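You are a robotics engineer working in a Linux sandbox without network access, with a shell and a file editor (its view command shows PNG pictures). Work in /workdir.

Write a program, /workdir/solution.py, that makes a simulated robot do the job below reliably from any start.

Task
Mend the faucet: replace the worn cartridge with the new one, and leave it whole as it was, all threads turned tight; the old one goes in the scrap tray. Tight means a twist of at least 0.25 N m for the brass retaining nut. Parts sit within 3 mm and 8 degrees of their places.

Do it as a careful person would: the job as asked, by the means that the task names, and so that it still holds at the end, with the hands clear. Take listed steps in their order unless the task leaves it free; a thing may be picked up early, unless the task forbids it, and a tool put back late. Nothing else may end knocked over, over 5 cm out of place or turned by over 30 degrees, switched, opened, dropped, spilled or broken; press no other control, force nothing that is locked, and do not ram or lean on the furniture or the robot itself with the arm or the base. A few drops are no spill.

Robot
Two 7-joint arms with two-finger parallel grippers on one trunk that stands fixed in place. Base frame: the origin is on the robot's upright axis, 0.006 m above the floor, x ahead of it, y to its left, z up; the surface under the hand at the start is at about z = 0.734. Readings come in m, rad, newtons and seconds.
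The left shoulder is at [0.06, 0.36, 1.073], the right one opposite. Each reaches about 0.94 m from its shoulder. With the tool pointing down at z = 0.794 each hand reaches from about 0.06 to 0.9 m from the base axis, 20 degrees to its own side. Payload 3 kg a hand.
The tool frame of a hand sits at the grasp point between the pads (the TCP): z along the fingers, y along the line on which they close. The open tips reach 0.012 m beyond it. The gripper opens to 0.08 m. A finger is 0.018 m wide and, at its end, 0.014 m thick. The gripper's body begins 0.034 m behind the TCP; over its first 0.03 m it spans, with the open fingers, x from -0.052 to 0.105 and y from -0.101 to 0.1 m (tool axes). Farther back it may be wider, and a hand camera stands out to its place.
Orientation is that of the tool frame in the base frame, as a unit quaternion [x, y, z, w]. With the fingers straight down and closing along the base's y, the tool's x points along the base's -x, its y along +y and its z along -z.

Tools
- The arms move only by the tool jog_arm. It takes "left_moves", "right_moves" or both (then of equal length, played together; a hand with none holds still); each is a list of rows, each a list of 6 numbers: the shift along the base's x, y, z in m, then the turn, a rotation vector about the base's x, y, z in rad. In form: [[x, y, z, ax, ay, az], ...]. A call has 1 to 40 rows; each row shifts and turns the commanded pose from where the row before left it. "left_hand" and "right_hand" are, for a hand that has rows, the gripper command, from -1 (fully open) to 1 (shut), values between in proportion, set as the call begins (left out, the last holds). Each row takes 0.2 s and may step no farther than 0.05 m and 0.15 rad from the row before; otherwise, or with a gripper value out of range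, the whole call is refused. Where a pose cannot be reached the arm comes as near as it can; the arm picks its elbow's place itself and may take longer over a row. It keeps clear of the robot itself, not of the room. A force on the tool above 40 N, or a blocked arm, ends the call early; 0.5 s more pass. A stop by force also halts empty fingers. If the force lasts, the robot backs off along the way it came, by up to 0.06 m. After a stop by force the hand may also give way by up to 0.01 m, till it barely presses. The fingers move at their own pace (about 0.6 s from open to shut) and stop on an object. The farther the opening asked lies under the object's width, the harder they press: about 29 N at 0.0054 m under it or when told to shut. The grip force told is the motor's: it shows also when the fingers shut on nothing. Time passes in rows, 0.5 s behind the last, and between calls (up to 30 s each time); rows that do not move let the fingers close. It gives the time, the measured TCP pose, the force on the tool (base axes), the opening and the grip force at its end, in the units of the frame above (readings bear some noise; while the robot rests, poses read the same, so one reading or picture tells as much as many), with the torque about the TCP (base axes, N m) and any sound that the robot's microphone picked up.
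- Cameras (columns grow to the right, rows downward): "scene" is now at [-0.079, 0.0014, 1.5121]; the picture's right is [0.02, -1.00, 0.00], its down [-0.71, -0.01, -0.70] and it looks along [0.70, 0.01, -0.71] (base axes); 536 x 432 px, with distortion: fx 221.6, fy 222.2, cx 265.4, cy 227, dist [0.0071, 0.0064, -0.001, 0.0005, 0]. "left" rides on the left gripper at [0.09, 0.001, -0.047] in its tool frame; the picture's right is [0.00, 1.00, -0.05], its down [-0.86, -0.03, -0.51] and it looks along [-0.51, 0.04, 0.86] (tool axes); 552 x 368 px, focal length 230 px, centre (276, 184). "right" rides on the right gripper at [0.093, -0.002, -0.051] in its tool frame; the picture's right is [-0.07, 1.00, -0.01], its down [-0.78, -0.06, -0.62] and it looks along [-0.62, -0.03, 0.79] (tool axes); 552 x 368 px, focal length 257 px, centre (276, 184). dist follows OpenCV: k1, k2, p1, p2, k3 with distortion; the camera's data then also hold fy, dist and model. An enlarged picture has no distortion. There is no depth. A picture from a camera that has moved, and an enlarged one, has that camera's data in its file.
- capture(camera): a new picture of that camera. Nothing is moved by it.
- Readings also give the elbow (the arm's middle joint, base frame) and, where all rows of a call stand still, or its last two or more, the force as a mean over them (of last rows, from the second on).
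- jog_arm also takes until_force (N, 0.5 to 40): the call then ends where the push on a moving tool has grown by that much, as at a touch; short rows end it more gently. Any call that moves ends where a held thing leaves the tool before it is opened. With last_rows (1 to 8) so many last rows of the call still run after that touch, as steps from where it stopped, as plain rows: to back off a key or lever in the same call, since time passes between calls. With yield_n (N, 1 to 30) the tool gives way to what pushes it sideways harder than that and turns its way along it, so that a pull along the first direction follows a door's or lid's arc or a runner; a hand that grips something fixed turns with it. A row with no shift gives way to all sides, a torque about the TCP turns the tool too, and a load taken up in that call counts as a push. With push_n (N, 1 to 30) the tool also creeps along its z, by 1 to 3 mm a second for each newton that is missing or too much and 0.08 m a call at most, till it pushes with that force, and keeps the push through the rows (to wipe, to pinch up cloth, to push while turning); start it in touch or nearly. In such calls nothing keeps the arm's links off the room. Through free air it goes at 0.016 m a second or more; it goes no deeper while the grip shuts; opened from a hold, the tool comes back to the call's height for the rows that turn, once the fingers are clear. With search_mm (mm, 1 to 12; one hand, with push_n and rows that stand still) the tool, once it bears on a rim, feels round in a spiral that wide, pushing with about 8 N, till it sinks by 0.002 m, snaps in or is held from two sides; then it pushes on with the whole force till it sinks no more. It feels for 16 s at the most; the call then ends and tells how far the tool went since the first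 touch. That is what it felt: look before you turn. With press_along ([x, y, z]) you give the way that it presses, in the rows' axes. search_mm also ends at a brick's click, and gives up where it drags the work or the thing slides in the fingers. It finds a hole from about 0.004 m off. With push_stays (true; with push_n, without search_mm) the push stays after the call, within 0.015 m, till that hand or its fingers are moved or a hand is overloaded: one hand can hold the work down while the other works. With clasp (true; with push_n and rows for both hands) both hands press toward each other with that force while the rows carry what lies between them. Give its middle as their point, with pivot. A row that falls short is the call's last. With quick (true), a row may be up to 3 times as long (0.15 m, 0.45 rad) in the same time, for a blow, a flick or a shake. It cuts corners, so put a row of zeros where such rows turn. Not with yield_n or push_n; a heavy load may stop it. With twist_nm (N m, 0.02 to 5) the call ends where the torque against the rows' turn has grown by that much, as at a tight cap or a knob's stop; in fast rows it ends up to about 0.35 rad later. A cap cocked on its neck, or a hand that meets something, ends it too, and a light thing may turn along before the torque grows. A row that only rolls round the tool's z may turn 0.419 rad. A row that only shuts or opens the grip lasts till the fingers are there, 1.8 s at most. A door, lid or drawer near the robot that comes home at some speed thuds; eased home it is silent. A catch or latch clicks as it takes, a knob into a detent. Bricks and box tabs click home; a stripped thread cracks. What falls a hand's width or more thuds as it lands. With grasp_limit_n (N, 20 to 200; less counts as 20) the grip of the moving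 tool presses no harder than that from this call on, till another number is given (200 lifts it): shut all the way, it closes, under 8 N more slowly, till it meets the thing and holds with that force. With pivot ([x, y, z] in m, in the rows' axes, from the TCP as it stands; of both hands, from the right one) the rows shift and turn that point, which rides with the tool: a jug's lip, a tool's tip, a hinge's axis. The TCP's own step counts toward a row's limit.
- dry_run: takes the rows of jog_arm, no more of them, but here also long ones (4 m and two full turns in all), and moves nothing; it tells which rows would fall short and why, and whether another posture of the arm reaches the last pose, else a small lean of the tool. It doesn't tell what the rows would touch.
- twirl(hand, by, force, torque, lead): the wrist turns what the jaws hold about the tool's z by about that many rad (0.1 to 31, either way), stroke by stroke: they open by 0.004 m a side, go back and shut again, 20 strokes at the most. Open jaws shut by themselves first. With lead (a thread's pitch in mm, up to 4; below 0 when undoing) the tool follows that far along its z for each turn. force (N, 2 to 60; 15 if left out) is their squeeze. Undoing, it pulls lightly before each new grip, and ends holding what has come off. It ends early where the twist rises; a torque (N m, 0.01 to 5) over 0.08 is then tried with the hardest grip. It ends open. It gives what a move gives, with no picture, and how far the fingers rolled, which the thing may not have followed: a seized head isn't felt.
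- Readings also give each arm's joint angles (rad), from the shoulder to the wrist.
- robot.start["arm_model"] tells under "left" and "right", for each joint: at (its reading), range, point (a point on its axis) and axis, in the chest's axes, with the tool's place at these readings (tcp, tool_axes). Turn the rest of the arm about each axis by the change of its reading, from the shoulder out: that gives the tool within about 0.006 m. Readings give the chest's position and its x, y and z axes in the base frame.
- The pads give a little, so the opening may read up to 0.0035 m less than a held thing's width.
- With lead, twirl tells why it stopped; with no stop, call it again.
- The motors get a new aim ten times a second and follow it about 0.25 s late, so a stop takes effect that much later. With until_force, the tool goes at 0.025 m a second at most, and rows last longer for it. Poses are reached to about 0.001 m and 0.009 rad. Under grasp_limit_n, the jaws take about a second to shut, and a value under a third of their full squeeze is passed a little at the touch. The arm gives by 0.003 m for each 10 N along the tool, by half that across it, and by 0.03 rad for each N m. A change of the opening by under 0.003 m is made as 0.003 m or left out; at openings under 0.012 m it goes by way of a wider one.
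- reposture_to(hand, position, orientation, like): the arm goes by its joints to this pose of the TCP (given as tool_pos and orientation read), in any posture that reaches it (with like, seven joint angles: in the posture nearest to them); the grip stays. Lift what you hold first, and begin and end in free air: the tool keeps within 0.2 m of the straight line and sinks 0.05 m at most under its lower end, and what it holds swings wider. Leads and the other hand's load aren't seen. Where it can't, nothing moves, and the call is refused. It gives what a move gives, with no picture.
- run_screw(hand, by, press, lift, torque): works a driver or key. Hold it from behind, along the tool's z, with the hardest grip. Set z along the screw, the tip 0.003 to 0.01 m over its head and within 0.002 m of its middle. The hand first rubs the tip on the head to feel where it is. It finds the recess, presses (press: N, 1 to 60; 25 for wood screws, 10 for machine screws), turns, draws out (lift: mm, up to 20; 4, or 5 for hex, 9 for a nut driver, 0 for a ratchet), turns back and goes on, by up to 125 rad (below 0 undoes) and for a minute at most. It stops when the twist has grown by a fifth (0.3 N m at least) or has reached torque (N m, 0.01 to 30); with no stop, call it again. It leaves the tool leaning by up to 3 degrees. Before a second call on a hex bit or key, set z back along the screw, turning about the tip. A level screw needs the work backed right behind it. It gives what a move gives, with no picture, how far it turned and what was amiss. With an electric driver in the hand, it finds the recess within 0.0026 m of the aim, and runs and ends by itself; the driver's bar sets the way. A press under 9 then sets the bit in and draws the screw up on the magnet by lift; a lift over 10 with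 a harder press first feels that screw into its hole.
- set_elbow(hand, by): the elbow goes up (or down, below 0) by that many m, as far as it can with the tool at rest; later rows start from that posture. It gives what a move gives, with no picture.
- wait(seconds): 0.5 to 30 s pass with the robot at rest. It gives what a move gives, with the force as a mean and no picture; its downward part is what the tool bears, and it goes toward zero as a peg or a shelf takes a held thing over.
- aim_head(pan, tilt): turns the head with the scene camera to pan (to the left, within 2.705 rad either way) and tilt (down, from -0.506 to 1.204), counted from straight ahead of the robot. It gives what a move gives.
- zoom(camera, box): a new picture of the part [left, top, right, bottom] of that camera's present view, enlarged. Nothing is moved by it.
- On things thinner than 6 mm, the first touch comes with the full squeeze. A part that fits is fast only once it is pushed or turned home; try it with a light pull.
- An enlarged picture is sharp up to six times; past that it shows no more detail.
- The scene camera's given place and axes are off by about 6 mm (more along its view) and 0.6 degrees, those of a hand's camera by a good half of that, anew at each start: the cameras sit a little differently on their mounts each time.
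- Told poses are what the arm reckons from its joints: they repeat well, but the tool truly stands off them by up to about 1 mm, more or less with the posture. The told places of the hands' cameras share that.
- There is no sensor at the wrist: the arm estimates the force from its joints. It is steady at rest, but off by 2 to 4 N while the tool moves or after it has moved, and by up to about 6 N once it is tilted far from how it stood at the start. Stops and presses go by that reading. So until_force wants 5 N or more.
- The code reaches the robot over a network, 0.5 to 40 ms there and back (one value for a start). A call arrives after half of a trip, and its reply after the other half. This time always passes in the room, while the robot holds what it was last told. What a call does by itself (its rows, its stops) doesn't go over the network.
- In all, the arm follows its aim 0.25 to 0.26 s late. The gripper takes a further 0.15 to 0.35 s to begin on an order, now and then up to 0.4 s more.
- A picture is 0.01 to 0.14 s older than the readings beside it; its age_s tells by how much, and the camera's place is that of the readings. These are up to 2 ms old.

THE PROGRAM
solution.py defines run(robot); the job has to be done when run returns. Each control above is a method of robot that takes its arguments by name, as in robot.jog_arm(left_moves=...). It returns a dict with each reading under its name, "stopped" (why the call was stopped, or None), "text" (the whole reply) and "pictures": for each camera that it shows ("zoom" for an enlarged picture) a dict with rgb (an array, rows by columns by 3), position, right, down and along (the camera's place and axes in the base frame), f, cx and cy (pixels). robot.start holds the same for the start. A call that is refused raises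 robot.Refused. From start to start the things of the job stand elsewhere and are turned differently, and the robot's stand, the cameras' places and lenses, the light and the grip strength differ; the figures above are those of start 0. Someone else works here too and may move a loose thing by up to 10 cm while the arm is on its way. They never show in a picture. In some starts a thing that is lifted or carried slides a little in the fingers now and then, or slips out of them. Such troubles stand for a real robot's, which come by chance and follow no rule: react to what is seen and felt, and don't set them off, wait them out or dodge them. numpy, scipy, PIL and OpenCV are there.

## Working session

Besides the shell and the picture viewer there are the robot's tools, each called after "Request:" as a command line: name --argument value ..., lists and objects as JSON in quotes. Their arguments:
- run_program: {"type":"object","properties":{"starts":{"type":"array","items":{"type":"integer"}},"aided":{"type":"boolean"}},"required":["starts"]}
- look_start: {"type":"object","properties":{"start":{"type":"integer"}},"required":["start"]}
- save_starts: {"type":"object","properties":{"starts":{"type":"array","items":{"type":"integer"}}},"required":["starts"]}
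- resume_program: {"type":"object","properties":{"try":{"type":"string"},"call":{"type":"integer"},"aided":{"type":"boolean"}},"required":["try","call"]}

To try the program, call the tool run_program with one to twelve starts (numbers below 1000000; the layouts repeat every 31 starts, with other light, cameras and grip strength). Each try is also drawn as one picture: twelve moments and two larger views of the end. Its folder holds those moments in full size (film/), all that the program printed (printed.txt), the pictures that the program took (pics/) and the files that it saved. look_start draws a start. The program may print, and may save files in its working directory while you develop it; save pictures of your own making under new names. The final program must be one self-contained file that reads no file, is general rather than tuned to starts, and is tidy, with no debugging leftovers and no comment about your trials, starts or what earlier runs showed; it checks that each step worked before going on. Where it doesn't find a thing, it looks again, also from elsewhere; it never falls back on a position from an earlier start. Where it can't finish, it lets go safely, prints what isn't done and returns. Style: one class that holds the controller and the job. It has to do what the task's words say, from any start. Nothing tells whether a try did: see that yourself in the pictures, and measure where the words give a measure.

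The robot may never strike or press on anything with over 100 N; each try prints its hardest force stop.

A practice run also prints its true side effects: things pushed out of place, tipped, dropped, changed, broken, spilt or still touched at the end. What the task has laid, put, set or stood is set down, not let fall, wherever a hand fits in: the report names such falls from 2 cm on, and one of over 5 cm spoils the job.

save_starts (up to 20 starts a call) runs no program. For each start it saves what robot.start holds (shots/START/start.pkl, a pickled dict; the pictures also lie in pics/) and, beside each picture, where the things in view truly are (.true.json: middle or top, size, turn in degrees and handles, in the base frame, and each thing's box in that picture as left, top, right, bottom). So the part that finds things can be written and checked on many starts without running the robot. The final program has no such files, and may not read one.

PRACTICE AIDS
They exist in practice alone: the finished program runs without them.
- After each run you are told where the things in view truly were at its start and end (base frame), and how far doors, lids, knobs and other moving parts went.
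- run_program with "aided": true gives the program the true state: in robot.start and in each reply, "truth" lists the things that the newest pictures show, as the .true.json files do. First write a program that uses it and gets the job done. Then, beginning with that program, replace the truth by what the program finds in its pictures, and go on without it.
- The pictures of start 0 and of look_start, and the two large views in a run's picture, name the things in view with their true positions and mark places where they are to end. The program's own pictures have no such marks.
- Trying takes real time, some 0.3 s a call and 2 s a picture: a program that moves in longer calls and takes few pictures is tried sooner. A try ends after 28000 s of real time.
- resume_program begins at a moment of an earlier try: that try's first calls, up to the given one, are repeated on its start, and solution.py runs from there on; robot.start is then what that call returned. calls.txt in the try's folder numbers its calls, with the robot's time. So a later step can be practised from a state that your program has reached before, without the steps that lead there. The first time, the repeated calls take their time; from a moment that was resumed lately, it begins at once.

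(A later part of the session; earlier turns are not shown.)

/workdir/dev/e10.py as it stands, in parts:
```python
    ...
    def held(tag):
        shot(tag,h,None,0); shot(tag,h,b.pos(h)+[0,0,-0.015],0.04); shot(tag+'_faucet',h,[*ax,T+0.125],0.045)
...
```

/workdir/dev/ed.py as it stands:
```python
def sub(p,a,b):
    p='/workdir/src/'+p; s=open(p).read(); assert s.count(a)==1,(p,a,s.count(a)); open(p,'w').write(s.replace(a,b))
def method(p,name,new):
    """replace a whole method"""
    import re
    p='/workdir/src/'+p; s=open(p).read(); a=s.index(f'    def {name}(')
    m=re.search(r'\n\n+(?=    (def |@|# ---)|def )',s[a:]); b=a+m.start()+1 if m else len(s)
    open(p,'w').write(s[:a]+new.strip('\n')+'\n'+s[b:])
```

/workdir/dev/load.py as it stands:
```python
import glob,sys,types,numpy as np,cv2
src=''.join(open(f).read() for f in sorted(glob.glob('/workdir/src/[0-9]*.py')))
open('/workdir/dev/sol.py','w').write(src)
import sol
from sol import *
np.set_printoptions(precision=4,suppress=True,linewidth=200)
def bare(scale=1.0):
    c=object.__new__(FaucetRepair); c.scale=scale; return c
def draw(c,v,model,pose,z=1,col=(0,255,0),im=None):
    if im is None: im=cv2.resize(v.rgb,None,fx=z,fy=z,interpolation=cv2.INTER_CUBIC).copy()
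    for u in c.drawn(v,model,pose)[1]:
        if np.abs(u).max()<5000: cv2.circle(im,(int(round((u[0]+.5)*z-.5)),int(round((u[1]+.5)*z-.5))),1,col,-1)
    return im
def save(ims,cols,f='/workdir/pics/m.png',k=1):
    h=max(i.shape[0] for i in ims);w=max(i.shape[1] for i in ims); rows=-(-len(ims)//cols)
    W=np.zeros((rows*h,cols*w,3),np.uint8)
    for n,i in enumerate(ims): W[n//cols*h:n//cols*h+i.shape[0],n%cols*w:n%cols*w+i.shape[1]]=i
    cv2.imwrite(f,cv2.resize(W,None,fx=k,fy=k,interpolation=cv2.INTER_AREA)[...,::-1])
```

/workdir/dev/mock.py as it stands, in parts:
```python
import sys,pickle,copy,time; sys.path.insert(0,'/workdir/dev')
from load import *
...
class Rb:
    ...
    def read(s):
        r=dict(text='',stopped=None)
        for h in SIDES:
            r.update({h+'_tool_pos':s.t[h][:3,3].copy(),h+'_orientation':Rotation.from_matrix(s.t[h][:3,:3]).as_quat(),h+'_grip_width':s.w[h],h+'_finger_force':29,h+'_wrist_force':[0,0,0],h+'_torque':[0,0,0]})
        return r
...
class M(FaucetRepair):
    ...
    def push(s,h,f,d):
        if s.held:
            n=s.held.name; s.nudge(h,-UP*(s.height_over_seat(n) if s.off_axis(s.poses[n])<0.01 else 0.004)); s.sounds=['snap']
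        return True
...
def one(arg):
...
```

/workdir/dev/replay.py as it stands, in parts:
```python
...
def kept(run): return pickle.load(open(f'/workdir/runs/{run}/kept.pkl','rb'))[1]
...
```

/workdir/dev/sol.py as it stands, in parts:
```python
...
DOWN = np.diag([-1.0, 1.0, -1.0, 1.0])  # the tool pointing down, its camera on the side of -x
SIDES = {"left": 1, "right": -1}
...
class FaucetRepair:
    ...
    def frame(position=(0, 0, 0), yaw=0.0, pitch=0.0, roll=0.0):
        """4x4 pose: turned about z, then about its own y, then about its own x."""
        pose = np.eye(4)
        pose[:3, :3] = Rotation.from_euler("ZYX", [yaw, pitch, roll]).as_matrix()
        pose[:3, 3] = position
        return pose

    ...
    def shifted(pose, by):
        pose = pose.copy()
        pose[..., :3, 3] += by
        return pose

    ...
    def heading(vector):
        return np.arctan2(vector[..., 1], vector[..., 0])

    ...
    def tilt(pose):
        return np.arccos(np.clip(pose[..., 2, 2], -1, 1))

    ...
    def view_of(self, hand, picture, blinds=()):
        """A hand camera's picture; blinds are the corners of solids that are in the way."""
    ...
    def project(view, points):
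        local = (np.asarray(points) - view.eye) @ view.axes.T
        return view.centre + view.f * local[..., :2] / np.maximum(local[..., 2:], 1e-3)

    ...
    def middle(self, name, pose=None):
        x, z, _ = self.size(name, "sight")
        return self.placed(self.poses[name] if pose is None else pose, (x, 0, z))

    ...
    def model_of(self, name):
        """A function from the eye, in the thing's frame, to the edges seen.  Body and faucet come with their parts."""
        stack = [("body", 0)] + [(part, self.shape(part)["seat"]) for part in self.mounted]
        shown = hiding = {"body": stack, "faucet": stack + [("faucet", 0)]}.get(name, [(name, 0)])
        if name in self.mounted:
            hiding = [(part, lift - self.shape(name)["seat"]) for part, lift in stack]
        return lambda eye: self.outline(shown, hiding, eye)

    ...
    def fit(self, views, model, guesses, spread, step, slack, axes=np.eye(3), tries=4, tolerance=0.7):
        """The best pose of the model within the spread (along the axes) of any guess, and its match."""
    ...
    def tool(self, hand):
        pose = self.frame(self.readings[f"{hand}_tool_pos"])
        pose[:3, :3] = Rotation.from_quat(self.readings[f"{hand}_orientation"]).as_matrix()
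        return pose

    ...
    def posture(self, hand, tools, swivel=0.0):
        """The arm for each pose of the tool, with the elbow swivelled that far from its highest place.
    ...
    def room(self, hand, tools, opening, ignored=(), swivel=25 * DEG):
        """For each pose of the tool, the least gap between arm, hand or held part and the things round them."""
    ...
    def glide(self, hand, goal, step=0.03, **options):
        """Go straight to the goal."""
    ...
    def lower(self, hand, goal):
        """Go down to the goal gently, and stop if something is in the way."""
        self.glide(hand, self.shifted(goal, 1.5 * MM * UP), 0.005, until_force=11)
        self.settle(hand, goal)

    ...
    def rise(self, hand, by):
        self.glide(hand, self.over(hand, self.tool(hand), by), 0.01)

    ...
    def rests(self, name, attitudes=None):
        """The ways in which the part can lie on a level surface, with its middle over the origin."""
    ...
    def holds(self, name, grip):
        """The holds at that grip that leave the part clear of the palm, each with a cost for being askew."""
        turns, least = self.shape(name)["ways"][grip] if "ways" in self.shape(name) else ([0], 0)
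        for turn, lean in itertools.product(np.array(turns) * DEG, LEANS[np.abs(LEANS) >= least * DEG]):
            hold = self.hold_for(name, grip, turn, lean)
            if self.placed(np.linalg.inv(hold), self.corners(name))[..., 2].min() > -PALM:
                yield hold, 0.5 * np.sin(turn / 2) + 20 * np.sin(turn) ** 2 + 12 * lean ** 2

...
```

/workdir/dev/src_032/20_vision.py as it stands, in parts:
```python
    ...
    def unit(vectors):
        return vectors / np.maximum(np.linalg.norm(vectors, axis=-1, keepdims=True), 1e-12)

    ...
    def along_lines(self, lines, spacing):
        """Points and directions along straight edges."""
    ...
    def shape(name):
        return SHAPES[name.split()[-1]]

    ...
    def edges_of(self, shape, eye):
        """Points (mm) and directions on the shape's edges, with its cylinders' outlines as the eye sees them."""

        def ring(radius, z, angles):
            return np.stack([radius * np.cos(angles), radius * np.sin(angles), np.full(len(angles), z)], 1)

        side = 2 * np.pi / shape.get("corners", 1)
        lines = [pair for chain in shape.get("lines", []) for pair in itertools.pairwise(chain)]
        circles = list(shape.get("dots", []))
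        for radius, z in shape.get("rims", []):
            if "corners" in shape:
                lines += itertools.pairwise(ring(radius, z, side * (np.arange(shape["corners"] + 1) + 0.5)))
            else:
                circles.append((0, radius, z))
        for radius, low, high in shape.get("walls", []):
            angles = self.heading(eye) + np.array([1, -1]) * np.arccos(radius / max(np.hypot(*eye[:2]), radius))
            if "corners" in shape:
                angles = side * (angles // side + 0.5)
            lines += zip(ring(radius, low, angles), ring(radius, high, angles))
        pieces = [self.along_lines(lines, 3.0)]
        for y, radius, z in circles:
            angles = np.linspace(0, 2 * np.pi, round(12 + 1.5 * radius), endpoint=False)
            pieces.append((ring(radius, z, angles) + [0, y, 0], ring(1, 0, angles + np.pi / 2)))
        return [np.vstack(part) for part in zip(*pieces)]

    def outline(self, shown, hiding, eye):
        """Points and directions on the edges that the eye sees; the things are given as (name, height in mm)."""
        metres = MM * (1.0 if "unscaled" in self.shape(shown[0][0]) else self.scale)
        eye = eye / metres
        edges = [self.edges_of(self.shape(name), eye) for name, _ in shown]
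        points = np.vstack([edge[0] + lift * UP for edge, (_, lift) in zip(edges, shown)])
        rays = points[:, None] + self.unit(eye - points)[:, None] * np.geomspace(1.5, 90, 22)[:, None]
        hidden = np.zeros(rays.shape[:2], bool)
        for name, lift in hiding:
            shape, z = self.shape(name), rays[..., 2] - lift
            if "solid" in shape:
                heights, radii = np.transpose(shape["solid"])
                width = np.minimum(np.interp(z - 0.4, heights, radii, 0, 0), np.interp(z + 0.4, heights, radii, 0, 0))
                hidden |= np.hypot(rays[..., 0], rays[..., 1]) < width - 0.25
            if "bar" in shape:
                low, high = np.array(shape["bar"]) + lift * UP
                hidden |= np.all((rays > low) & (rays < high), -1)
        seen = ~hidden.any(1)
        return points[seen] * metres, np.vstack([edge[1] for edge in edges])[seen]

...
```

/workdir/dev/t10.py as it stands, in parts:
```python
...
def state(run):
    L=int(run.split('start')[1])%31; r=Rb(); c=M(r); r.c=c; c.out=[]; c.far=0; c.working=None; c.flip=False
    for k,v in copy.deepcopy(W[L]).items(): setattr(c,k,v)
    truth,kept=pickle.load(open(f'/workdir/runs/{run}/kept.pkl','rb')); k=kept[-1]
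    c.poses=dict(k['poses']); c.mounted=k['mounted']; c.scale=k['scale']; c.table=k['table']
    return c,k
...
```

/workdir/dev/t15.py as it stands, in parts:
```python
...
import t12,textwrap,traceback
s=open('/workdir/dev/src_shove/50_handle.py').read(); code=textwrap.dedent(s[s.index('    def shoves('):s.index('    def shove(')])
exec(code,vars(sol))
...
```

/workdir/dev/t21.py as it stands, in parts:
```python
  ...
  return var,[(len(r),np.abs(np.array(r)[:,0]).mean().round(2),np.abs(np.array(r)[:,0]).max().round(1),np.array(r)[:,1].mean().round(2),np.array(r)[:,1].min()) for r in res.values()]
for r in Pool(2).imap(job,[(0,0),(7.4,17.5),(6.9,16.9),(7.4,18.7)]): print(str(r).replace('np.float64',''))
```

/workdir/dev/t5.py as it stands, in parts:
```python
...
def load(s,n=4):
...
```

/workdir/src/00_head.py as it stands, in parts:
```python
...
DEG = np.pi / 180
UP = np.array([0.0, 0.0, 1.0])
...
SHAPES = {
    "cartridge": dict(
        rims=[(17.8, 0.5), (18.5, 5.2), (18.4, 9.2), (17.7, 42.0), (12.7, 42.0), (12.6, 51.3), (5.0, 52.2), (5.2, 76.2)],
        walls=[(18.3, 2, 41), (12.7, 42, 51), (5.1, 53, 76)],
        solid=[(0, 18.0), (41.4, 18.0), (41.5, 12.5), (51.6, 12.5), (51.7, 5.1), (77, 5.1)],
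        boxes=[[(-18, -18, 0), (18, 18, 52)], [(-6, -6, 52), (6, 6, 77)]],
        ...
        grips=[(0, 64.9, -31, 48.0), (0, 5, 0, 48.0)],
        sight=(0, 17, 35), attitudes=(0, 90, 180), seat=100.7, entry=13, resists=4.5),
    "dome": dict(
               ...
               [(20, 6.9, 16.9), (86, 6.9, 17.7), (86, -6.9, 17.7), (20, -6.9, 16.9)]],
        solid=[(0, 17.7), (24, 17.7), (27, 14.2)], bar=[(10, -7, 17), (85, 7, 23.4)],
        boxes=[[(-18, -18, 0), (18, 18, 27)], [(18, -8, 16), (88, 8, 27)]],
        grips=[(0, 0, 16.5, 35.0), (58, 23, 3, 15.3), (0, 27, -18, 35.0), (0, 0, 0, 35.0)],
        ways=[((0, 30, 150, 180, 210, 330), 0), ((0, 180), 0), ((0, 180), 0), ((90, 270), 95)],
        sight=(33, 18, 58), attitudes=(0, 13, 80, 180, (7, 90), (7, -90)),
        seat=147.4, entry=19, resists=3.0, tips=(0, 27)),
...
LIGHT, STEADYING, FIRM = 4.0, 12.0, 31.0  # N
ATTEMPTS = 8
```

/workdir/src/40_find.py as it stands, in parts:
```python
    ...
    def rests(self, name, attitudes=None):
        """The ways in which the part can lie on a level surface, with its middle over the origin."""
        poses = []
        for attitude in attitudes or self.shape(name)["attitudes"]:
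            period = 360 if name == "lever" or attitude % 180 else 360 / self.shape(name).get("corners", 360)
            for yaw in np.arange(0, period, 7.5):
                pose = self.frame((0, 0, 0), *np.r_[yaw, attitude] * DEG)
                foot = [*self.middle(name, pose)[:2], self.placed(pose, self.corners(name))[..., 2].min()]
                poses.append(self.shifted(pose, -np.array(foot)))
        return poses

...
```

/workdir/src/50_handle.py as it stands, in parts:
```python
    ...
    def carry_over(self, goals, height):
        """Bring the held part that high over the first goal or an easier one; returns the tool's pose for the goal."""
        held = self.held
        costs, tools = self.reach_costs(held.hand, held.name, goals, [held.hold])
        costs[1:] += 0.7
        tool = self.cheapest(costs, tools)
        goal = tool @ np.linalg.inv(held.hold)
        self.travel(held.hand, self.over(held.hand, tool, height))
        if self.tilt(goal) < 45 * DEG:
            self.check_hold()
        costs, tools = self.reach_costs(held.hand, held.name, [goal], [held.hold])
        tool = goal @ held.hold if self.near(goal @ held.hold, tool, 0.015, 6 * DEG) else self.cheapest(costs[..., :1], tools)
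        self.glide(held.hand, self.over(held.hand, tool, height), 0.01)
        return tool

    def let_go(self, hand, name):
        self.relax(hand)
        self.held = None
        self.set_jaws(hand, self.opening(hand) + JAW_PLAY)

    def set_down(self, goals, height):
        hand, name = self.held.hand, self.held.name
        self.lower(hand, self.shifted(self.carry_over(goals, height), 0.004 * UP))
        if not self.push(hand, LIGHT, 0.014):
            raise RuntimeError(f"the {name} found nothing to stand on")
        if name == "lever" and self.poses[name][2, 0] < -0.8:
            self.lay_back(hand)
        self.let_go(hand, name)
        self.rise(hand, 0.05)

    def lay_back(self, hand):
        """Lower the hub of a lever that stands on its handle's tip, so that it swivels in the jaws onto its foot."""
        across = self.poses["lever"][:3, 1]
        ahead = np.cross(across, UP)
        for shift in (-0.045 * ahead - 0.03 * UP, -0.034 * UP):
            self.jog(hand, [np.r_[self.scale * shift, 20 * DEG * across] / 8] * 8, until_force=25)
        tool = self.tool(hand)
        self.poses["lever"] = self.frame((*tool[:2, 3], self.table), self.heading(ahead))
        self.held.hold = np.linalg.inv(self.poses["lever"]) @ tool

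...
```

```bash
cd /workdir && cat > /tmp/e.py <<'EOF'
import sys; sys.path.insert(0,'/workdir/dev')
from ed import *
sub('00_head.py','(0, 0, 0, 35.0)]','(0, 17, -11.5, 35.0)]')
sub('00_head.py','((90, 270), 95)','((90, 270), 85)')
sub('00_head.py','attitudes=(0, 13, 80, 180, (7, 90), (7, -90))','attitudes=(0, 13, (0, 40), (0, -40), 80, 180, (7, 90), (7, -90))')
sub('50_handle.py','if self.tilt(goal) < 45 * DEG:','if self.tilt(goal) < 30 * DEG:')
method('50_handle.py','set_down','''
    def set_down(self, goals, height):
        hand, name = self.held.hand, self.held.name
        self.lower(hand, self.shifted(self.carry_over(goals, height), 0.004 * UP))
        if not self.push(hand, LIGHT, 0.014):
            raise RuntimeError(f"the {name} found nothing to stand on")
        if name == "lever" and self.poses[name][2, 0] < -0.8:
            self.lay_back(hand)
        self.let_go(hand, name)
        if name == "lever" and 0.4 < abs(self.poses[name][2, 1]) < 0.8:
            self.tip_upright(hand)
        self.rise(hand, 0.05)

    def tip_upright(self, hand):
        """Draw the open fingers out from under a lever that stands on its hub's rim, so that it tips onto its foot."""
        pose = self.poses["lever"]
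        self.glide(hand, self.tool(hand) @ self.frame(-0.035 * UP), 0.004)
        self.poses["lever"] = self.frame((*pose[:2, 3], self.table), self.heading(pose[:3, 0]))
''')
EOF
python /tmp/e.py; SIDE=1 OMP_NUM_THREADS=1 python dev/mock.py 11,12 | cut -c1-200
```

```text
0/11 new:r0 nut:r0 dome:r0 [(7, 90)] lever:r7 ->0.48,-0.21 lever:l0 OK t283 cpu4 span0.683 far0.17
1/11 new:l0 nut:r0 dome:l0 [(7, 90)] lever:l7 ->0.64,0.20 lever:l10 OK t287 cpu4 span0.698 far0.20
2/11 new:r0 nut:r0 dome:r0 [(7, 90)] Trouble: the hand has no room or no reach there. lever:l7 ->0.54,-0.09 lever:r0 OK t288 cpu4 span0.692 far0.17
3/11 new:r0 nut:r0 dome:r0 [(7, 90)] lever:r7 ->0.51,0.01 lever:r0 OK t260 cpu4 span0.699 far0.16
4/11 new:r0 nut:l0 dome:r0 [(7, -90)] lever:r7 ->0.70,-0.32 lever:r0 OK t290 cpu4 span0.654 far0.17
5/11 new:l0 nut:l0 dome:l0 [(7, -90)] lever:l7 ->0.65,0.44 lever:l7 ->0.64,0.40 lever:l10 OK t301 cpu5 span0.704 far0.17
6/11 new:r0 nut:l0 dome:r0 [(7, 90)] lever:r7 ->0.53,-0.15 lever:r0 OK t290 cpu4 span0.695 far0.17
7/11 new:l10 nut:l0 dome:l0 [(7, -90)] lever:l7 ->0.71,0.29 lever:l0 OK t286 cpu4 span0.699 far0.17
8/11 new:r0 nut:r0 dome:r0 [(7, -90)] Trouble: the hand has no room or no reach there. lever:r7 ->0.70,-0.38 lever:r0 OK t291 cpu4 span0.700 far0.17
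9/11 new:r0 nut:r0 dome:r0 [(7, -90)] lever:r7 ->0.54,0.17 lever:r0 OK t278 cpu4 span0.687 far0.17
10/11 new:l0 nut:l0 dome:l0 [(7, -90)] lever:l7 ->0.71,0.35 lever:l0 OK t280 cpu3 span0.697 far0.17
11/11 new:l0 nut:l0 dome:l0 [(7, -90)] lever:l7 ->0.65,0.43 lever:l10 OK t314 cpu5 span0.708 far0.17
12/11 new:l20 nut:r0 dome:r0 [(7, 90)] lever:r12 ->0.76,-0.61 lever:r7 ->0.57,-0.49 lever:r0 OK t307 cpu5 span0.696 far0.17
13/11 new:l0 nut:l0 dome:l0 [(7, -90)] lever:l7 ->0.65,0.29 lever:l0 OK t278 cpu4 span0.697 far0.17
14/11 new:r0 nut:r0 dome:r0 [(7, 90)] lever:r7 ->0.56,-0.23 lever:r0 OK t281 cpu4 span0.694 far0.17
15/11 new:l0 nut:l0 dome:l0 [(7, 90)] lever:l7 ->0.65,0.43 lever:l7 ->0.64,0.42 lever:l0 OK t298 cpu4 span0.709 far0.17
0/12 new:r0 nut:r0 dome:r0 [(7, -90)] Trouble: the hand has no room or no reach there. Not done: fit the lever. t280 cpu6 span0.680 far0.17
1/12 new:l0 nut:r0 dome:l0 [(7, -90)] lever:l7 ->0.68,0.18 lever:l10 OK t291 cpu4 span0.698 far0.26
2/12 new:r0 nut:r0 dome:r0 [(7, -90)] lever:l7 ->0.50,-0.07 lever:r0 OK t282 cpu4 span0.695 far0.17
3/12 new:r0 nut:r0 dome:r0 [(7, -90)] lever:l7 ->0.51,-0.01 lever:r0 OK t269 cpu4 span0.699 far0.16
4/12 new:r0 nut:l0 dome:r0 [(7, -90)] Trouble: the hand has no room or no reach there. Not done: fit the lever. t291 cpu6 span0.700 far0.20
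5/12 new:l0 nut:l0 dome:l0 [(7, 90)] Trouble: the hand has no room or no reach there. Not done: fit the lever. t271 cpu5 span0.703 far0.17
6/12 new:r0 nut:l0 dome:r0 [(7, 90)] lever:r7 ->0.53,-0.15 lever:r0 OK t294 cpu4 span0.695 far0.17
7/12 new:l10 nut:l0 dome:l0 [(7, -90)] lever:l7 ->0.71,0.29 lever:l0 OK t278 cpu4 span0.699 far0.17
8/12 new:r0 nut:r0 dome:r0 [(7, -90)] Trouble: the hand has no room or no reach there. lever:r7 ->0.70,-0.38 lever:r0 OK t321 cpu6 span0.700 far0.17
9/12 new:r0 nut:r0 dome:r0 [(7, 90)] lever:r7 ->0.51,0.12 lever:r0 OK t273 cpu4 span0.687 far0.17
10/12 new:l0 nut:l0 dome:l0 [(7, 90)] lever:l7 ->0.64,0.37 lever:l10 OK t281 cpu4 span0.697 far0.17
11/12 new:l0 nut:l0 dome:l0 [(7, -90)] lever:l7 ->0.65,0.43 lever:l10 OK t311 cpu5 span0.708 far0.17
12/12 new:l20 nut:r0 dome:r0 [(7, 90)] Trouble: the hand has no room or no reach there. Not done: fit the lever. t269 cpu5 span0.698 far0.33
13/12 new:l0 nut:l0 dome:l0 [(7, 90)] lever:l7 ->0.65,0.33 lever:l0 OK t271 cpu4 span0.699 far0.17
14/12 new:r0 nut:r0 dome:r0 [(7, 90)] lever:r7 ->0.56,-0.23 lever:r0 OK t278 cpu4 span0.694 far0.17
15/12 new:l0 nut:l0 dome:l0 [(7, 90)] lever:l7 ->0.64,0.42 lever:l0 OK t278 cpu4 span0.709 far0.17
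```

```bash
cd /workdir && cat > dev/t28.py <<'EOF'
import os; os.environ['SIDE']='1'
from mock import *
import mock
def withdraw(s):
    hs=[h for h,_ in s.holds('lever',3)]
    print('lever',s.poses['lever'][:3,3].round(3),s.scale)
    for hand in SIDES:
        T=np.array([s.poses['lever']@h for h in hs]); ok=s.tilt(T@DOWN)<15*DEG; T=T[ok]; a=s.posture(hand,T)
        print(hand,'span',a.span.round(2),'turn',a.turn.round(1),'room',(s.room(hand,T,0.05,['lever'])*1e3).round(0))
        print('   ',{n:(s.room(hand,T,0.05,['lever',n])*1e3).round(0).max() for n in list(s.poses)+['clutter']})
M.withdraw=withdraw
for L in (0,4,5,12): one((L,12))
EOF
cd dev && OMP_NUM_THREADS=1 python t28.py | sed 's/np.float64//g'
```

```text
lever [0.503 0.057 0.754] 1.0000000000000002
left span [0.44 0.46 0.46 0.44] turn [-0.   0.5 -2.6  3.1] room [-31. -29. -29. -31.]
    {'faucet': (26.0), 'body': (-29.0), 'worn cartridge': (-29.0), 'nut': (-29.0), 'dome': (-29.0), 'lever': (-29.0), 'leaflet': (-29.0), 'new cartridge': (-29.0), 'clutter': (-29.0)}
right span [0.53 0.51 0.51 0.53] turn [-3.1 -2.8  0.3  0. ] room [-31. -29. -29. -31.]
    {'faucet': (26.0), 'body': (-29.0), 'worn cartridge': (-29.0), 'nut': (-29.0), 'dome': (-29.0), 'lever': (-29.0), 'leaflet': (-29.0), 'new cartridge': (-29.0), 'clutter': (-29.0)}
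lever [ 0.733 -0.272  0.766] 0.9542857142857145
left span [0.82 0.85 0.85 0.82] turn [ 1.1  1.1 -2.1 -2. ] room [-15. -25. -25. -15.]
    {'faucet': (-15.0), 'body': (-15.0), 'worn cartridge': (-15.0), 'nut': (-15.0), 'dome': (-15.0), 'lever': (-15.0), 'leaflet': (20.0), 'new cartridge': (-15.0), 'clutter': (-15.0)}
right span [0.57 0.59 0.59 0.57] turn [-1.5 -1.3  1.9  1.7] room [-15. -25. -25. -15.]
    {'faucet': (-15.0), 'body': (-15.0), 'worn cartridge': (-15.0), 'nut': (-15.0), 'dome': (-15.0), 'lever': (-15.0), 'leaflet': (20.0), 'new cartridge': (-15.0), 'clutter': (-15.0)}
lever [0.852 0.285 0.763] 0.9200000000000003
left span [0.72 0.75 0.75 0.72] turn [ 1.2  1.2 -2.  -1.9] room [-29. -56. -56. -29.]
    {'faucet': (-29.0), 'body': (-29.0), 'worn cartridge': (-29.0), 'nut': (-29.0), 'dome': (-29.0), 'lever': (-29.0), 'leaflet': (16.0), 'new cartridge': (-29.0), 'clutter': (-29.0)}
right span [0.93 0.96 0.96 0.93] turn [-1.1 -1.1  2.   2. ] room [-45. -20. -20. -45.]
    {'faucet': (-20.0), 'body': (-20.0), 'worn cartridge': (-20.0), 'nut': (-20.0), 'dome': (-20.0), 'lever': (-20.0), 'leaflet': (16.0), 'new cartridge': (-20.0), 'clutter': (-20.0)}
lever [ 0.523 -0.481  0.765] 0.9600000000000003
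left span [0.86 0.85 0.85 0.86] turn [-1.2 -1.1  2.1  2. ] room [-49. -59. -59. -49.]
    {'faucet': (-49.0), 'body': (-49.0), 'worn cartridge': (-49.0), 'nut': (-49.0), 'dome': (-49.0), 'lever': (-49.0), 'leaflet': (21.0), 'new cartridge': (-49.0), 'clutter': (-49.0)}
right span [0.41 0.38 0.38 0.41] turn [ 2.4  2.8 -0.4 -0.8] room [18. 21. 21. 21.]
    {'faucet': (21.0), 'body': (21.0), 'worn cartridge': (21.0), 'nut': (21.0), 'dome': (21.0), 'lever': (21.0), 'leaflet': (21.0), 'new cartridge': (21.0), 'clutter': (21.0)}
```

```bash
cd /workdir && cat dev/t20.py | head -40; ls dev
```

```text
"""upside-down lever close-ups"""
from t10 import *
ims=[]
for run in ('028_start101','028_start105','028_start107'):
  c,k=state(run); truth,kept=pickle.load(open(f'/workdir/runs/{run}/kept.pkl','rb')); name='lever'
  ks=[k for k in kept if k['kind']=='zoom' and len(k['args'])==2 and k['args'][0]==name]
  for a,b in zip(ks[::2],ks[1::2]):
    t=[v for n,v in b['truth'].items() if name in n][0]
    c.poses=dict(b['poses']); c.mounted=b['mounted']; c.mounts[b['hand']]=b['mount']
    if np.linalg.norm(c.middle(name)-t['centre'])>0.03: continue
    views=[]
    for k in (a,b):
        v=c.view_of(k['hand'],k['picture']); v.clear=np.unpackbits(k['clear'])[:v.clear.size].reshape(v.clear.shape); views.append(v)
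    it=iter(views); c.zoom=lambda *a:next(it); c.close_up=lambda *a:[0,0]; ms=[]
    c.fit=lambda *a,**k:(lambda r:(ms.append(round(r[1],2)),r)[1])(FaucetRepair.fit(c,*a,**k))
    if name not in c.mounted: c.lost[name]=0
    ok=c.measure('left',name); p=c.poses[name]
    print(run,t['centre'],t['yaw'],t['tilt'],'->',ok,c.middle(name).round(3),round(c.heading(p[:3,0])/DEG,1),round(c.tilt(p)/DEG),ms)
    if t['tilt']>45:
        for v in views: ims.append(cv2.resize(draw(c,v,c.model_of(name),p),(828,552))[:,100:-100])
save(ims,3,k=0.8)
arm.py
base.py
data.py
drop.py
drop2.py
e1.py
e10.py
e2.py
e3.py
e4.py
e5.py
e6.py
e7.py
e8.py
e9.py
ed.py
full.py
load.py
mock.py
pairs.pkl
pairs.py
prep.py
replay.py
s1.py
side.py
sol.py
src_025
src_027
src_028
src_032
src_shove
stuck.py
t1.py
t10.py
t11.py
t12.py
t13.py
t14.py
t15.py
t16.py
t17.py
t18.py
t19.py
t2.py
t20.py
t21.py
t22.py
t23.py
t24.py
t25.py
t26.py
t27.py
t28.py
t3.py
t4.py
t5.py
t6.py
t7.py
t8.py
t9.py
truths.pkl
tw.py
v0.py
worlds.pkl
wrap.py
```

```bash
cd /workdir && sed -n 1,22p dev/t10.py; cat > dev/t29.py <<'EOF'
"""lever on its side in kept search pictures"""
from t10 import *
import time
ims=[]
for run in ('029_start124','029_start133','032_start163'):
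  c,k=state(run); truth,kept=pickle.load(open(f'/workdir/runs/{run}/kept.pkl','rb')); name='lever'
  ks=[k for k in kept if k['kind']=='capture' and k['args'] and k['args'][0]==name]; n=0
  for a,b in zip(ks[::2],ks[1::2]):
    t=[v for m,v in b['truth'].items() if name in m][0]
    if not 70<t['tilt']<110 or n>=2: continue
    n+=1
    c.poses=dict(b['poses']); c.mounted=b['mounted']; c.mounts[b['hand']]=b['mount']
    views=[]
    for k in (a,b):
        v=c.view_of(k['hand'],k['picture']); v.clear=np.unpackbits(k['clear'])[:v.clear.size].reshape(v.clear.shape); views.append(v)
    spread=(0.13,0.3)[n-1]; point=np.array([*t['centre'][:2],c.table])+[0.03,0.02,0]; t0=time.process_time()
    lying=[c.shifted(r,point+l*UP) for r in c.rests(name) for l in (0.002,0.02)]
    p,m=c.fit(views,c.model_of(name),lying,(spread,spread,0),0.003+spread/43,(0.01,0.01,0.004,0,0,0.2),tries=24)
    print(run,t['centre'],t['yaw'],t['tilt'],'->',round(m,2),c.middle(name,p).round(3),Rotation.from_matrix(p[:3,:3]).as_euler('ZYX',degrees=True).round(),round(time.process_time()-t0))
    for v in views:
        im=draw(c,v,c.model_of(name),p,3); u=(c.project(v,np.array(t['centre']))*3).astype(int); im=np.pad(im,((150,150),(150,150),(0,0))); ims.append(im[max(u[1],0):u[1]+300,max(u[0],0):u[0]+300])
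save(ims,4)
EOF
cd dev; OMP_NUM_THREADS=1 python t29.py
```

```text
from mock import *
import glob
def state(run):
    L=int(run.split('start')[1])%31; r=Rb(); c=M(r); r.c=c; c.out=[]; c.far=0; c.working=None; c.flip=False
    for k,v in copy.deepcopy(W[L]).items(): setattr(c,k,v)
    truth,kept=pickle.load(open(f'/workdir/runs/{run}/kept.pkl','rb')); k=kept[-1]
    c.poses=dict(k['poses']); c.mounted=k['mounted']; c.scale=k['scale']; c.table=k['table']
    return c,k
if __name__=='__main__':
  np.set_printoptions(precision=3,suppress=True,linewidth=200)
  for run in sys.argv[1:]:
    c,k=state('027_start'+run); name=k['args'][0]
    print('==',run,name,c.middle(name)-[0,0,c.table],'axis',c.poses[name][:3,2])
    goals=c.scrap_places() if 'worn' in name else [c.seat(name)]
    for h in SIDES:
        costs,tools=c.grasp_costs(h,name,[c.poses[name]],goals); t=tools.reshape(-1,4,4); ok=(np.abs(t[:,2,1])<0.6)&(t[:,2,2]<-0.45); t=t[ok]
        a=c.posture(h,t); able=(a.span<LONGEST_SPAN)&(np.abs(a.turn)<WIDEST_TURN)&(a.bend<0.96)&(a.roll>-0.3)
        if not able.any(): continue
        t=t[able]; room=c.room(h,t,0.03,[name]); i=room.argmax()
        by={n:round(1e3*c.room(h,t[i:i+1],0.03,[m for m in list(c.poses)+['tray','clutter'] if m!=n])[0]) for n in list(c.poses)+['tray','clutter','table'] if n!=name}
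        print(h,'min cost',round(costs.min(),1),'able',able.sum(),'best room',round(room[i]*1e3),'tilt',round(c.tilt(t[i]@DOWN)/DEG),{n:v for n,v in by.items() if v<20})
    sol.print=lambda x:c.out.append(x) if x not in c.out else None
029_start124 [0.554, 0.075, 0.749] -103.0 90 -> 0.41 [0.638 0.097 0.753] [-7.  7. 90.] 51
029_start124 [0.554, 0.075, 0.749] -103.0 90 -> 0.38 [0.674 0.083 0.747] [174.   7.  90.] 89
029_start133 [0.57, 0.182, 0.754] -145.0 90 -> 0.56 [0.694 0.175 0.758] [159.   7. -90.] 46
029_start133 [0.57, 0.182, 0.754] -145.0 90 -> 0.47 [0.671 0.192 0.813] [-114.   80.   -0.] 88
032_start163 [0.577, -0.038, 0.744] -116.0 90 -> 0.58 [ 0.578 -0.041  0.747] [63.  7. 90.] 45
032_start163 [0.577, -0.038, 0.744] -116.0 90 -> 0.59 [0.644 0.216 0.758] [-81.   0. -40.] 86
```

View /workdir/pics/m.png

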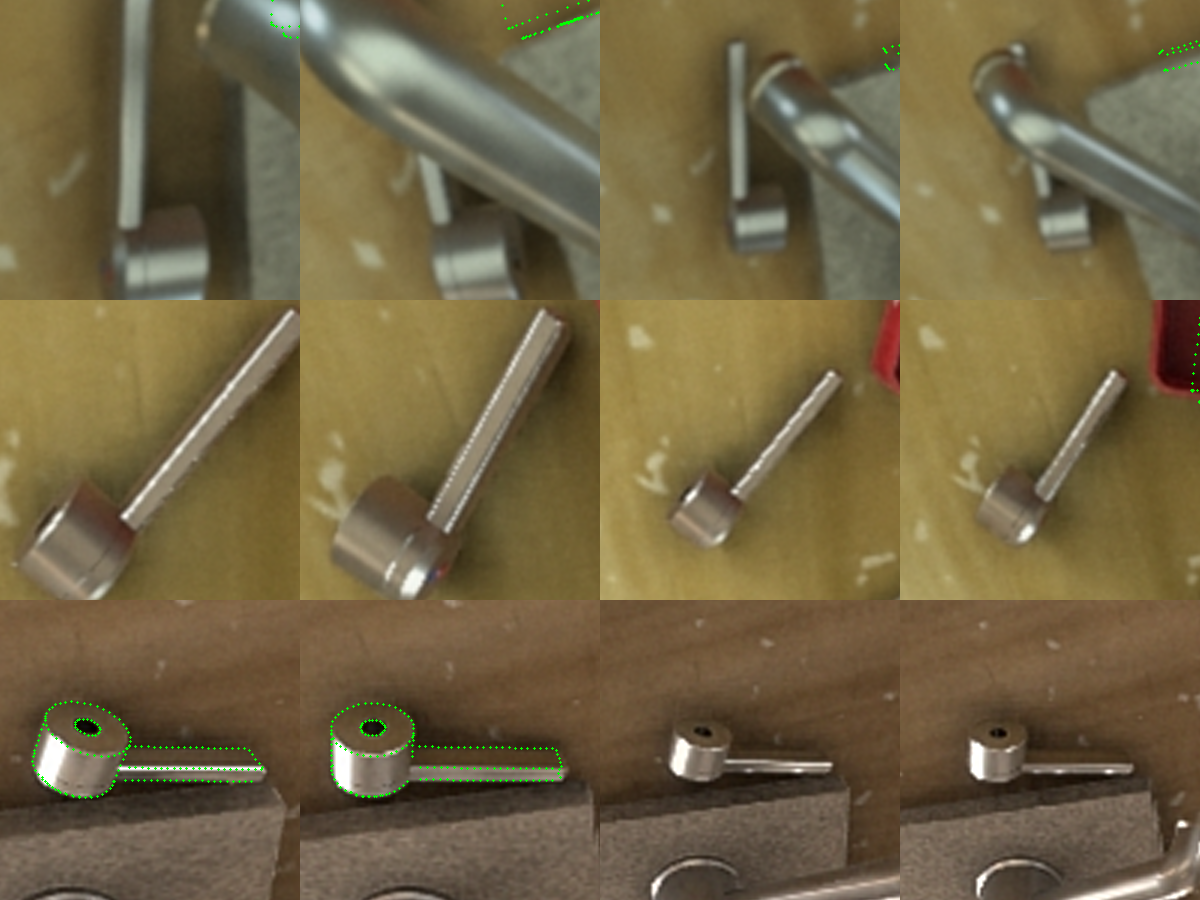

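```bash
cd /workdir && cat > /tmp/e.py <<'EOF'
import sys; sys.path.insert(0,'/workdir/dev')
from ed import *
sub('00_head.py','''attitudes=(0, 13, (0, 40), (0, -40), 80, 180, (7, 90), (7, -90)),
''','''attitudes=(0, 13, (0, 40), (0, -40), 80, 180, (7, 90), (7, -90)),
        unsteady=((0, 40), (0, -40), 80), ''')
sub('00_head.py','80),         seat','80), seat')
sub('00_head.py','''        solid=[(0, 17.7), (24''','''        spacing=8, solid=[(0, 17.7), (24''')
sub('20_vision.py','self.along_lines(lines, 3.0)','self.along_lines(lines, shape.get("spacing", 3))')
sub('40_find.py','''        poses = []
        for attitude in attitudes or self.shape(name)["attitudes"]:
            period = 360 if name == "lever" or attitude % 180 else 360 / self.shape(name).get("corners", 360)
''','''        shape, poses = self.shape(name), []
        for attitude in attitudes or [one for one in shape["attitudes"] if one not in shape.get("unsteady", ())]:
            period = 360 if name == "lever" or attitude % 180 else 360 / shape.get("corners", 360)
''')
EOF
python /tmp/e.py; cat > dev/t29.py <<'EOF'
"""lever in kept search pictures: best fit near the truth against best fit elsewhere"""
from t10 import *
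import time,gc
def job(run):
  out=[]; c,k=state(run); truth,kept=pickle.load(open(f'/workdir/runs/{run}/kept.pkl','rb')); name='lever'
  ks=[k for k in kept if k['kind']=='capture' and k['args'] and k['args'][0]==name]; del kept; seen=set()
  for a,b in zip(ks[::2],ks[1::2]):
    t=[v for m,v in b['truth'].items() if name in m][0]; key=tuple(np.round(t['centre'],2))
    if key in seen: continue
    seen.add(key)
    c.poses=dict(b['poses']); c.mounted=b['mounted']; c.mounts[b['hand']]=b['mount']
    views=[]
    for k in (a,b):
        v=c.view_of(k['hand'],k['picture']); v.clear=np.unpackbits(k['clear'])[:v.clear.size].reshape(v.clear.shape); views.append(v)
    spread=0.13; point=np.array([*t['centre'][:2],c.table])+[0.03,0.02,0]; s=f"{run} {t['centre']} {t['tilt']}"
    for sp in map(float,sys.argv[1].split(',')):
        SHAPES['lever']['spacing']=sp
        lying=[c.shifted(r,point+l*UP) for r in c.rests(name) for l in (0.002,0.02)]
        p,m=c.fit(views,c.model_of(name),lying,(spread,spread,0),0.003+spread/43,(0.01,0.01,0.004,0,0,0.2),tries=24)
        s+=f" | {m:.2f} d{np.linalg.norm(c.middle(name,p)-t['centre'])*1e3:.0f} t{c.tilt(p)/DEG:.0f}"
    out.append(s)
  gc.collect(); return '\n'.join(out)
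runs=[f.split('/')[-2] for f in sorted(glob.glob('/workdir/runs/0[23]*_start*/log.txt')) if "> search ['lever']" in open(f).read() and f.split('/')[-2][:3] in ('028','029','032')]
for o in Pool(2,maxtasksperchild=1).imap(job,runs): print(o,flush=True)
EOF
cd dev; OMP_NUM_THREADS=1 python t29.py 3,8
```

```text
028_start101 [0.536, -0.082, 0.745] 179 | 0.54 d5 t180 | 0.53 d5 t180
028_start105 [0.742, -0.537, 0.759] 179 | 0.64 d5 t180 | 0.67 d5 t180
028_start105 [0.711, -0.207, 0.812] 111 | 0.30 d144 t90 | 0.28 d144 t90
028_start107 [0.631, -0.219, 0.755] 179 | 0.63 d6 t180 | 0.64 d5 t180
028_start107 [0.541, -0.21, 0.755] 179 | 0.66 d4 t180 | 0.65 d4 t180
028_start97 [0.703, -0.111, 0.76] 0 | 0.61 d8 t0 | 0.58 d7 t0
029_start124 [0.482, 0.071, 0.747] 179 | 0.63 d5 t180 | 0.63 d4 t180
029_start124 [0.69, 0.102, 0.764] 161 | 0.43 d6 t180 | 0.35 d16 t180
029_start124 [0.554, 0.075, 0.749] 90 | 0.41 d87 t90 | 0.41 d87 t90
029_start125 [0.668, 0.064, 0.751] 13 | 0.60 d5 t13 | 0.57 d5 t13
029_start125 [0.657, 0.144, 0.755] 179 | 0.61 d6 t180 | 0.60 d6 t180
029_start127 [0.583, 0.073, 0.75] 179 | 0.52 d5 t180 | 0.54 d5 t180
029_start127 [0.747, 0.054, 0.764] 161 | 0.31 d65 t90 | 0.29 d56 t90
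029_start129 [0.673, 0.268, 0.753] 13 | 0.58 d5 t13 | 0.55 d6 t13
029_start129 [0.682, 0.284, 0.753] 13 | 0.58 d5 t13 | 0.54 d5 t13
029_start129 [0.709, 0.216, 0.761] 5 | 0.56 d4 t0 | 0.55 d4 t0
029_start132 [0.495, -0.049, 0.74] 13 | 0.57 d5 t13 | 0.55 d5 t13
029_start133 [0.57, 0.182, 0.754] 90 | 0.56 d125 t90 | 0.63 d114 t90
Still running in the background as job /tmp/bash_jobs.1000/16d3919070ba (pid 10430).
```

```bash
cd /workdir; kill -- -$(cat /tmp/bash_jobs.1000/16d3919070ba/pid); cat > dev/t30.py <<'EOF'
from t10 import *
ims=[]
for run,yaw in (('029_start133',0),('029_start124',0)):
  c,k=state(run); truth,kept=pickle.load(open(f'/workdir/runs/{run}/kept.pkl','rb')); name='lever'
  ks=[k for k in kept if k['kind']=='capture' and k['args'] and k['args'][0]==name]
  for a,b in zip(ks[::2],ks[1::2]):
    t=[v for m,v in b['truth'].items() if name in m][0]
    if not 80<t['tilt']<100: continue
    c.poses=dict(b['poses']); c.mounted=b['mounted']; c.mounts[b['hand']]=b['mount']
    views=[]
    for k in (a,b):
        v=c.view_of(k['hand'],k['picture']); v.clear=np.unpackbits(k['clear'])[:v.clear.size].reshape(v.clear.shape); views.append(v)
    im=[None,None]
    for point,col in ((t['centre'],(0,255,0)),([0.69,0.175] if '133' in run else [0.638,0.097],(0,255,255))):
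        lying=[c.shifted(r,[*point[:2],c.table+l]) for r in c.rests(name) for l in (0.002,0.02)]
        p,m=c.fit(views,c.model_of(name),lying,(0.02,0.02,0),0.006,(0.01,0.01,0.004,0,0,0.2),tries=24); print(run,m,c.middle(name,p))
        im=[draw(c,v,c.model_of(name),p,2,col,i) for v,i in zip(views,im)]
    ims+=im; break
save(ims,2,k=0.7)
EOF
cd dev; OMP_NUM_THREADS=1 python t30.py
```

```text
029_start133 0.3089119700467248 [0.5712 0.1769 0.7563]
029_start133 0.6325138611413778 [0.6924 0.1784 0.758 ]
029_start124 0.3090875374645055 [0.5495 0.0736 0.7493]
029_start124 0.41457196476167596 [0.6529 0.0996 0.7536]
```

View /workdir/pics/m.png

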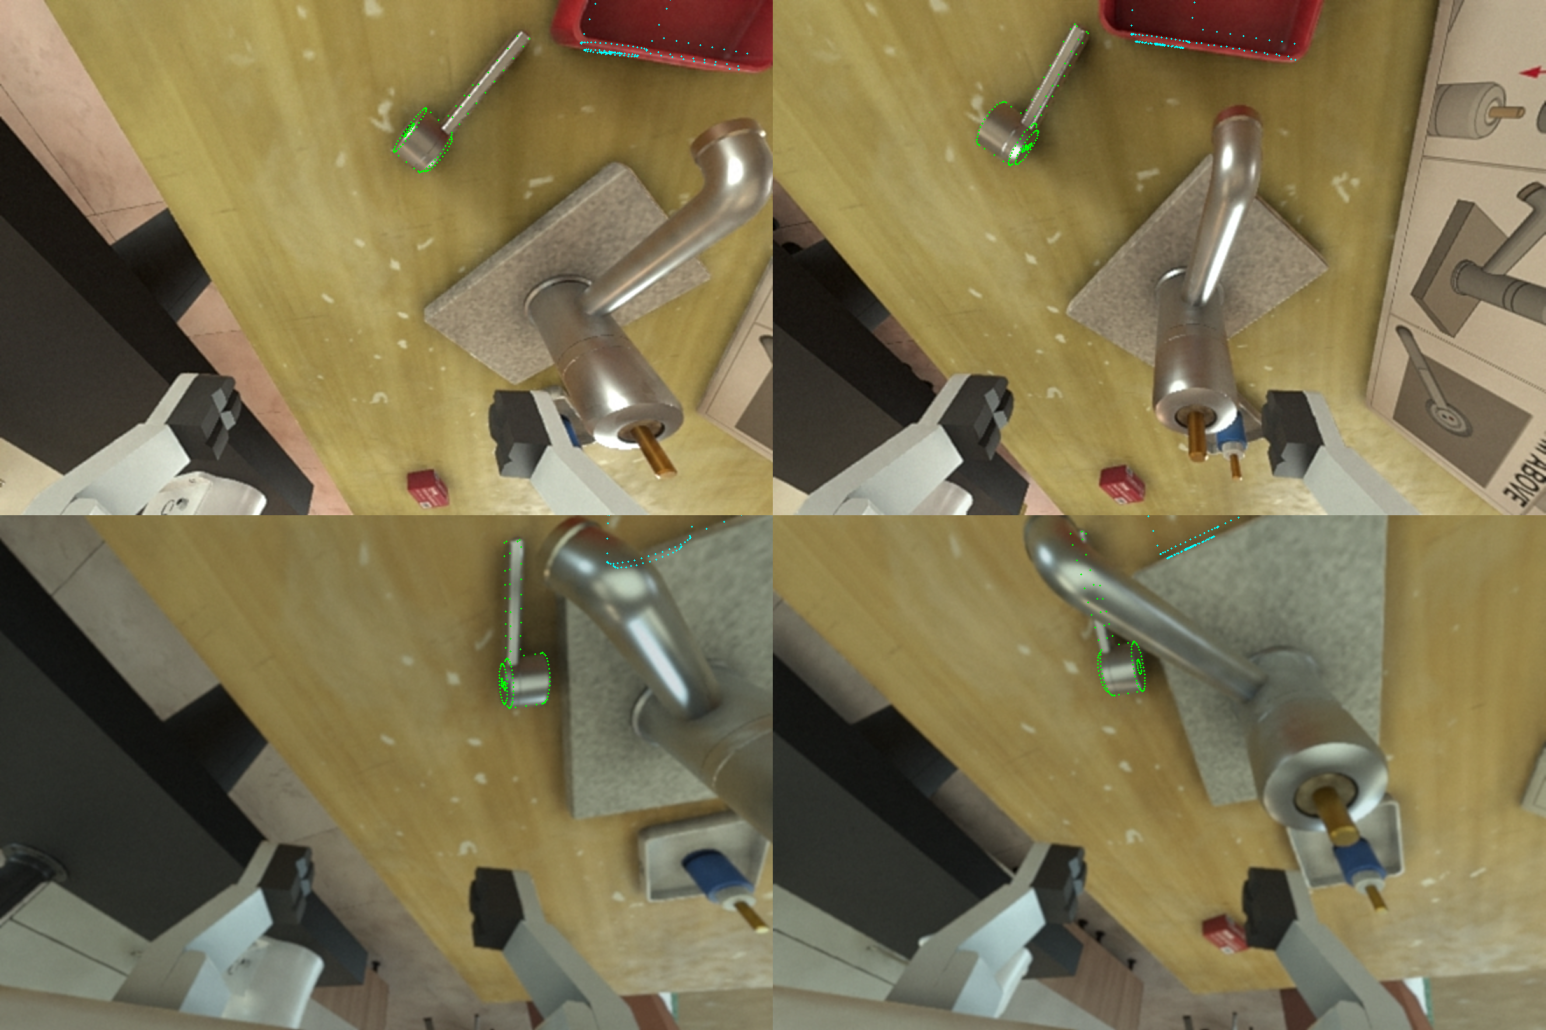

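```bash
cd /workdir && cat > /tmp/e.py <<'EOF'
import sys; sys.path.insert(0,'/workdir/dev')
from ed import *
sub('00_head.py','spacing=8, ','')
sub('20_vision.py','self.along_lines(lines, shape.get("spacing", 3))','self.along_lines(lines, 3.0)')
sub('20_vision.py','''        seen = ~hidden.any(1)
''','''        seen = np.flatnonzero(~hidden.any(1))
        if shown[0][0] == "lever":  # seen edge-on, its many parallel edges must not all count for one line in the picture
            cells = np.round(self.unit(points[seen] - eye) * np.linalg.norm(eye) / THIN)
            seen = seen[np.sort(np.unique(cells, axis=0, return_index=True)[1])]
''')
sub('00_head.py','ATTEMPTS = 8\n','ATTEMPTS = 8\nTHIN = 4\n')
EOF
python /tmp/e.py; cd dev; for t in 3 4 6; do sed -i "s/^THIN = .*/THIN = $t/" ../src/00_head.py;  OMP_NUM_THREADS=1 python t30.py; done
```

```text
029_start133 0.43563559050149636 [0.571  0.177  0.7562]
029_start133 0.4942944597421113 [0.6877 0.1761 0.7548]
029_start124 0.3846096315175672 [0.5493 0.0738 0.7494]
029_start124 0.3361464354159452 [0.6402 0.0964 0.7543]
029_start133 0.445728546237671 [0.5709 0.1769 0.7558]
029_start133 0.5163851612061157 [0.6875 0.1761 0.7554]
029_start124 0.37138563705145033 [0.5494 0.0736 0.7489]
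029_start124 0.34504938333937246 [0.6323 0.0967 0.7526]
029_start133 0.4681530801333553 [0.5708 0.1769 0.7558]
029_start133 0.5354366001656674 [0.6729 0.1823 0.7558]
029_start124 0.398651849954502 [0.5499 0.0737 0.7497]
029_start124 0.34868280014477676 [0.6307 0.0968 0.7524]
```

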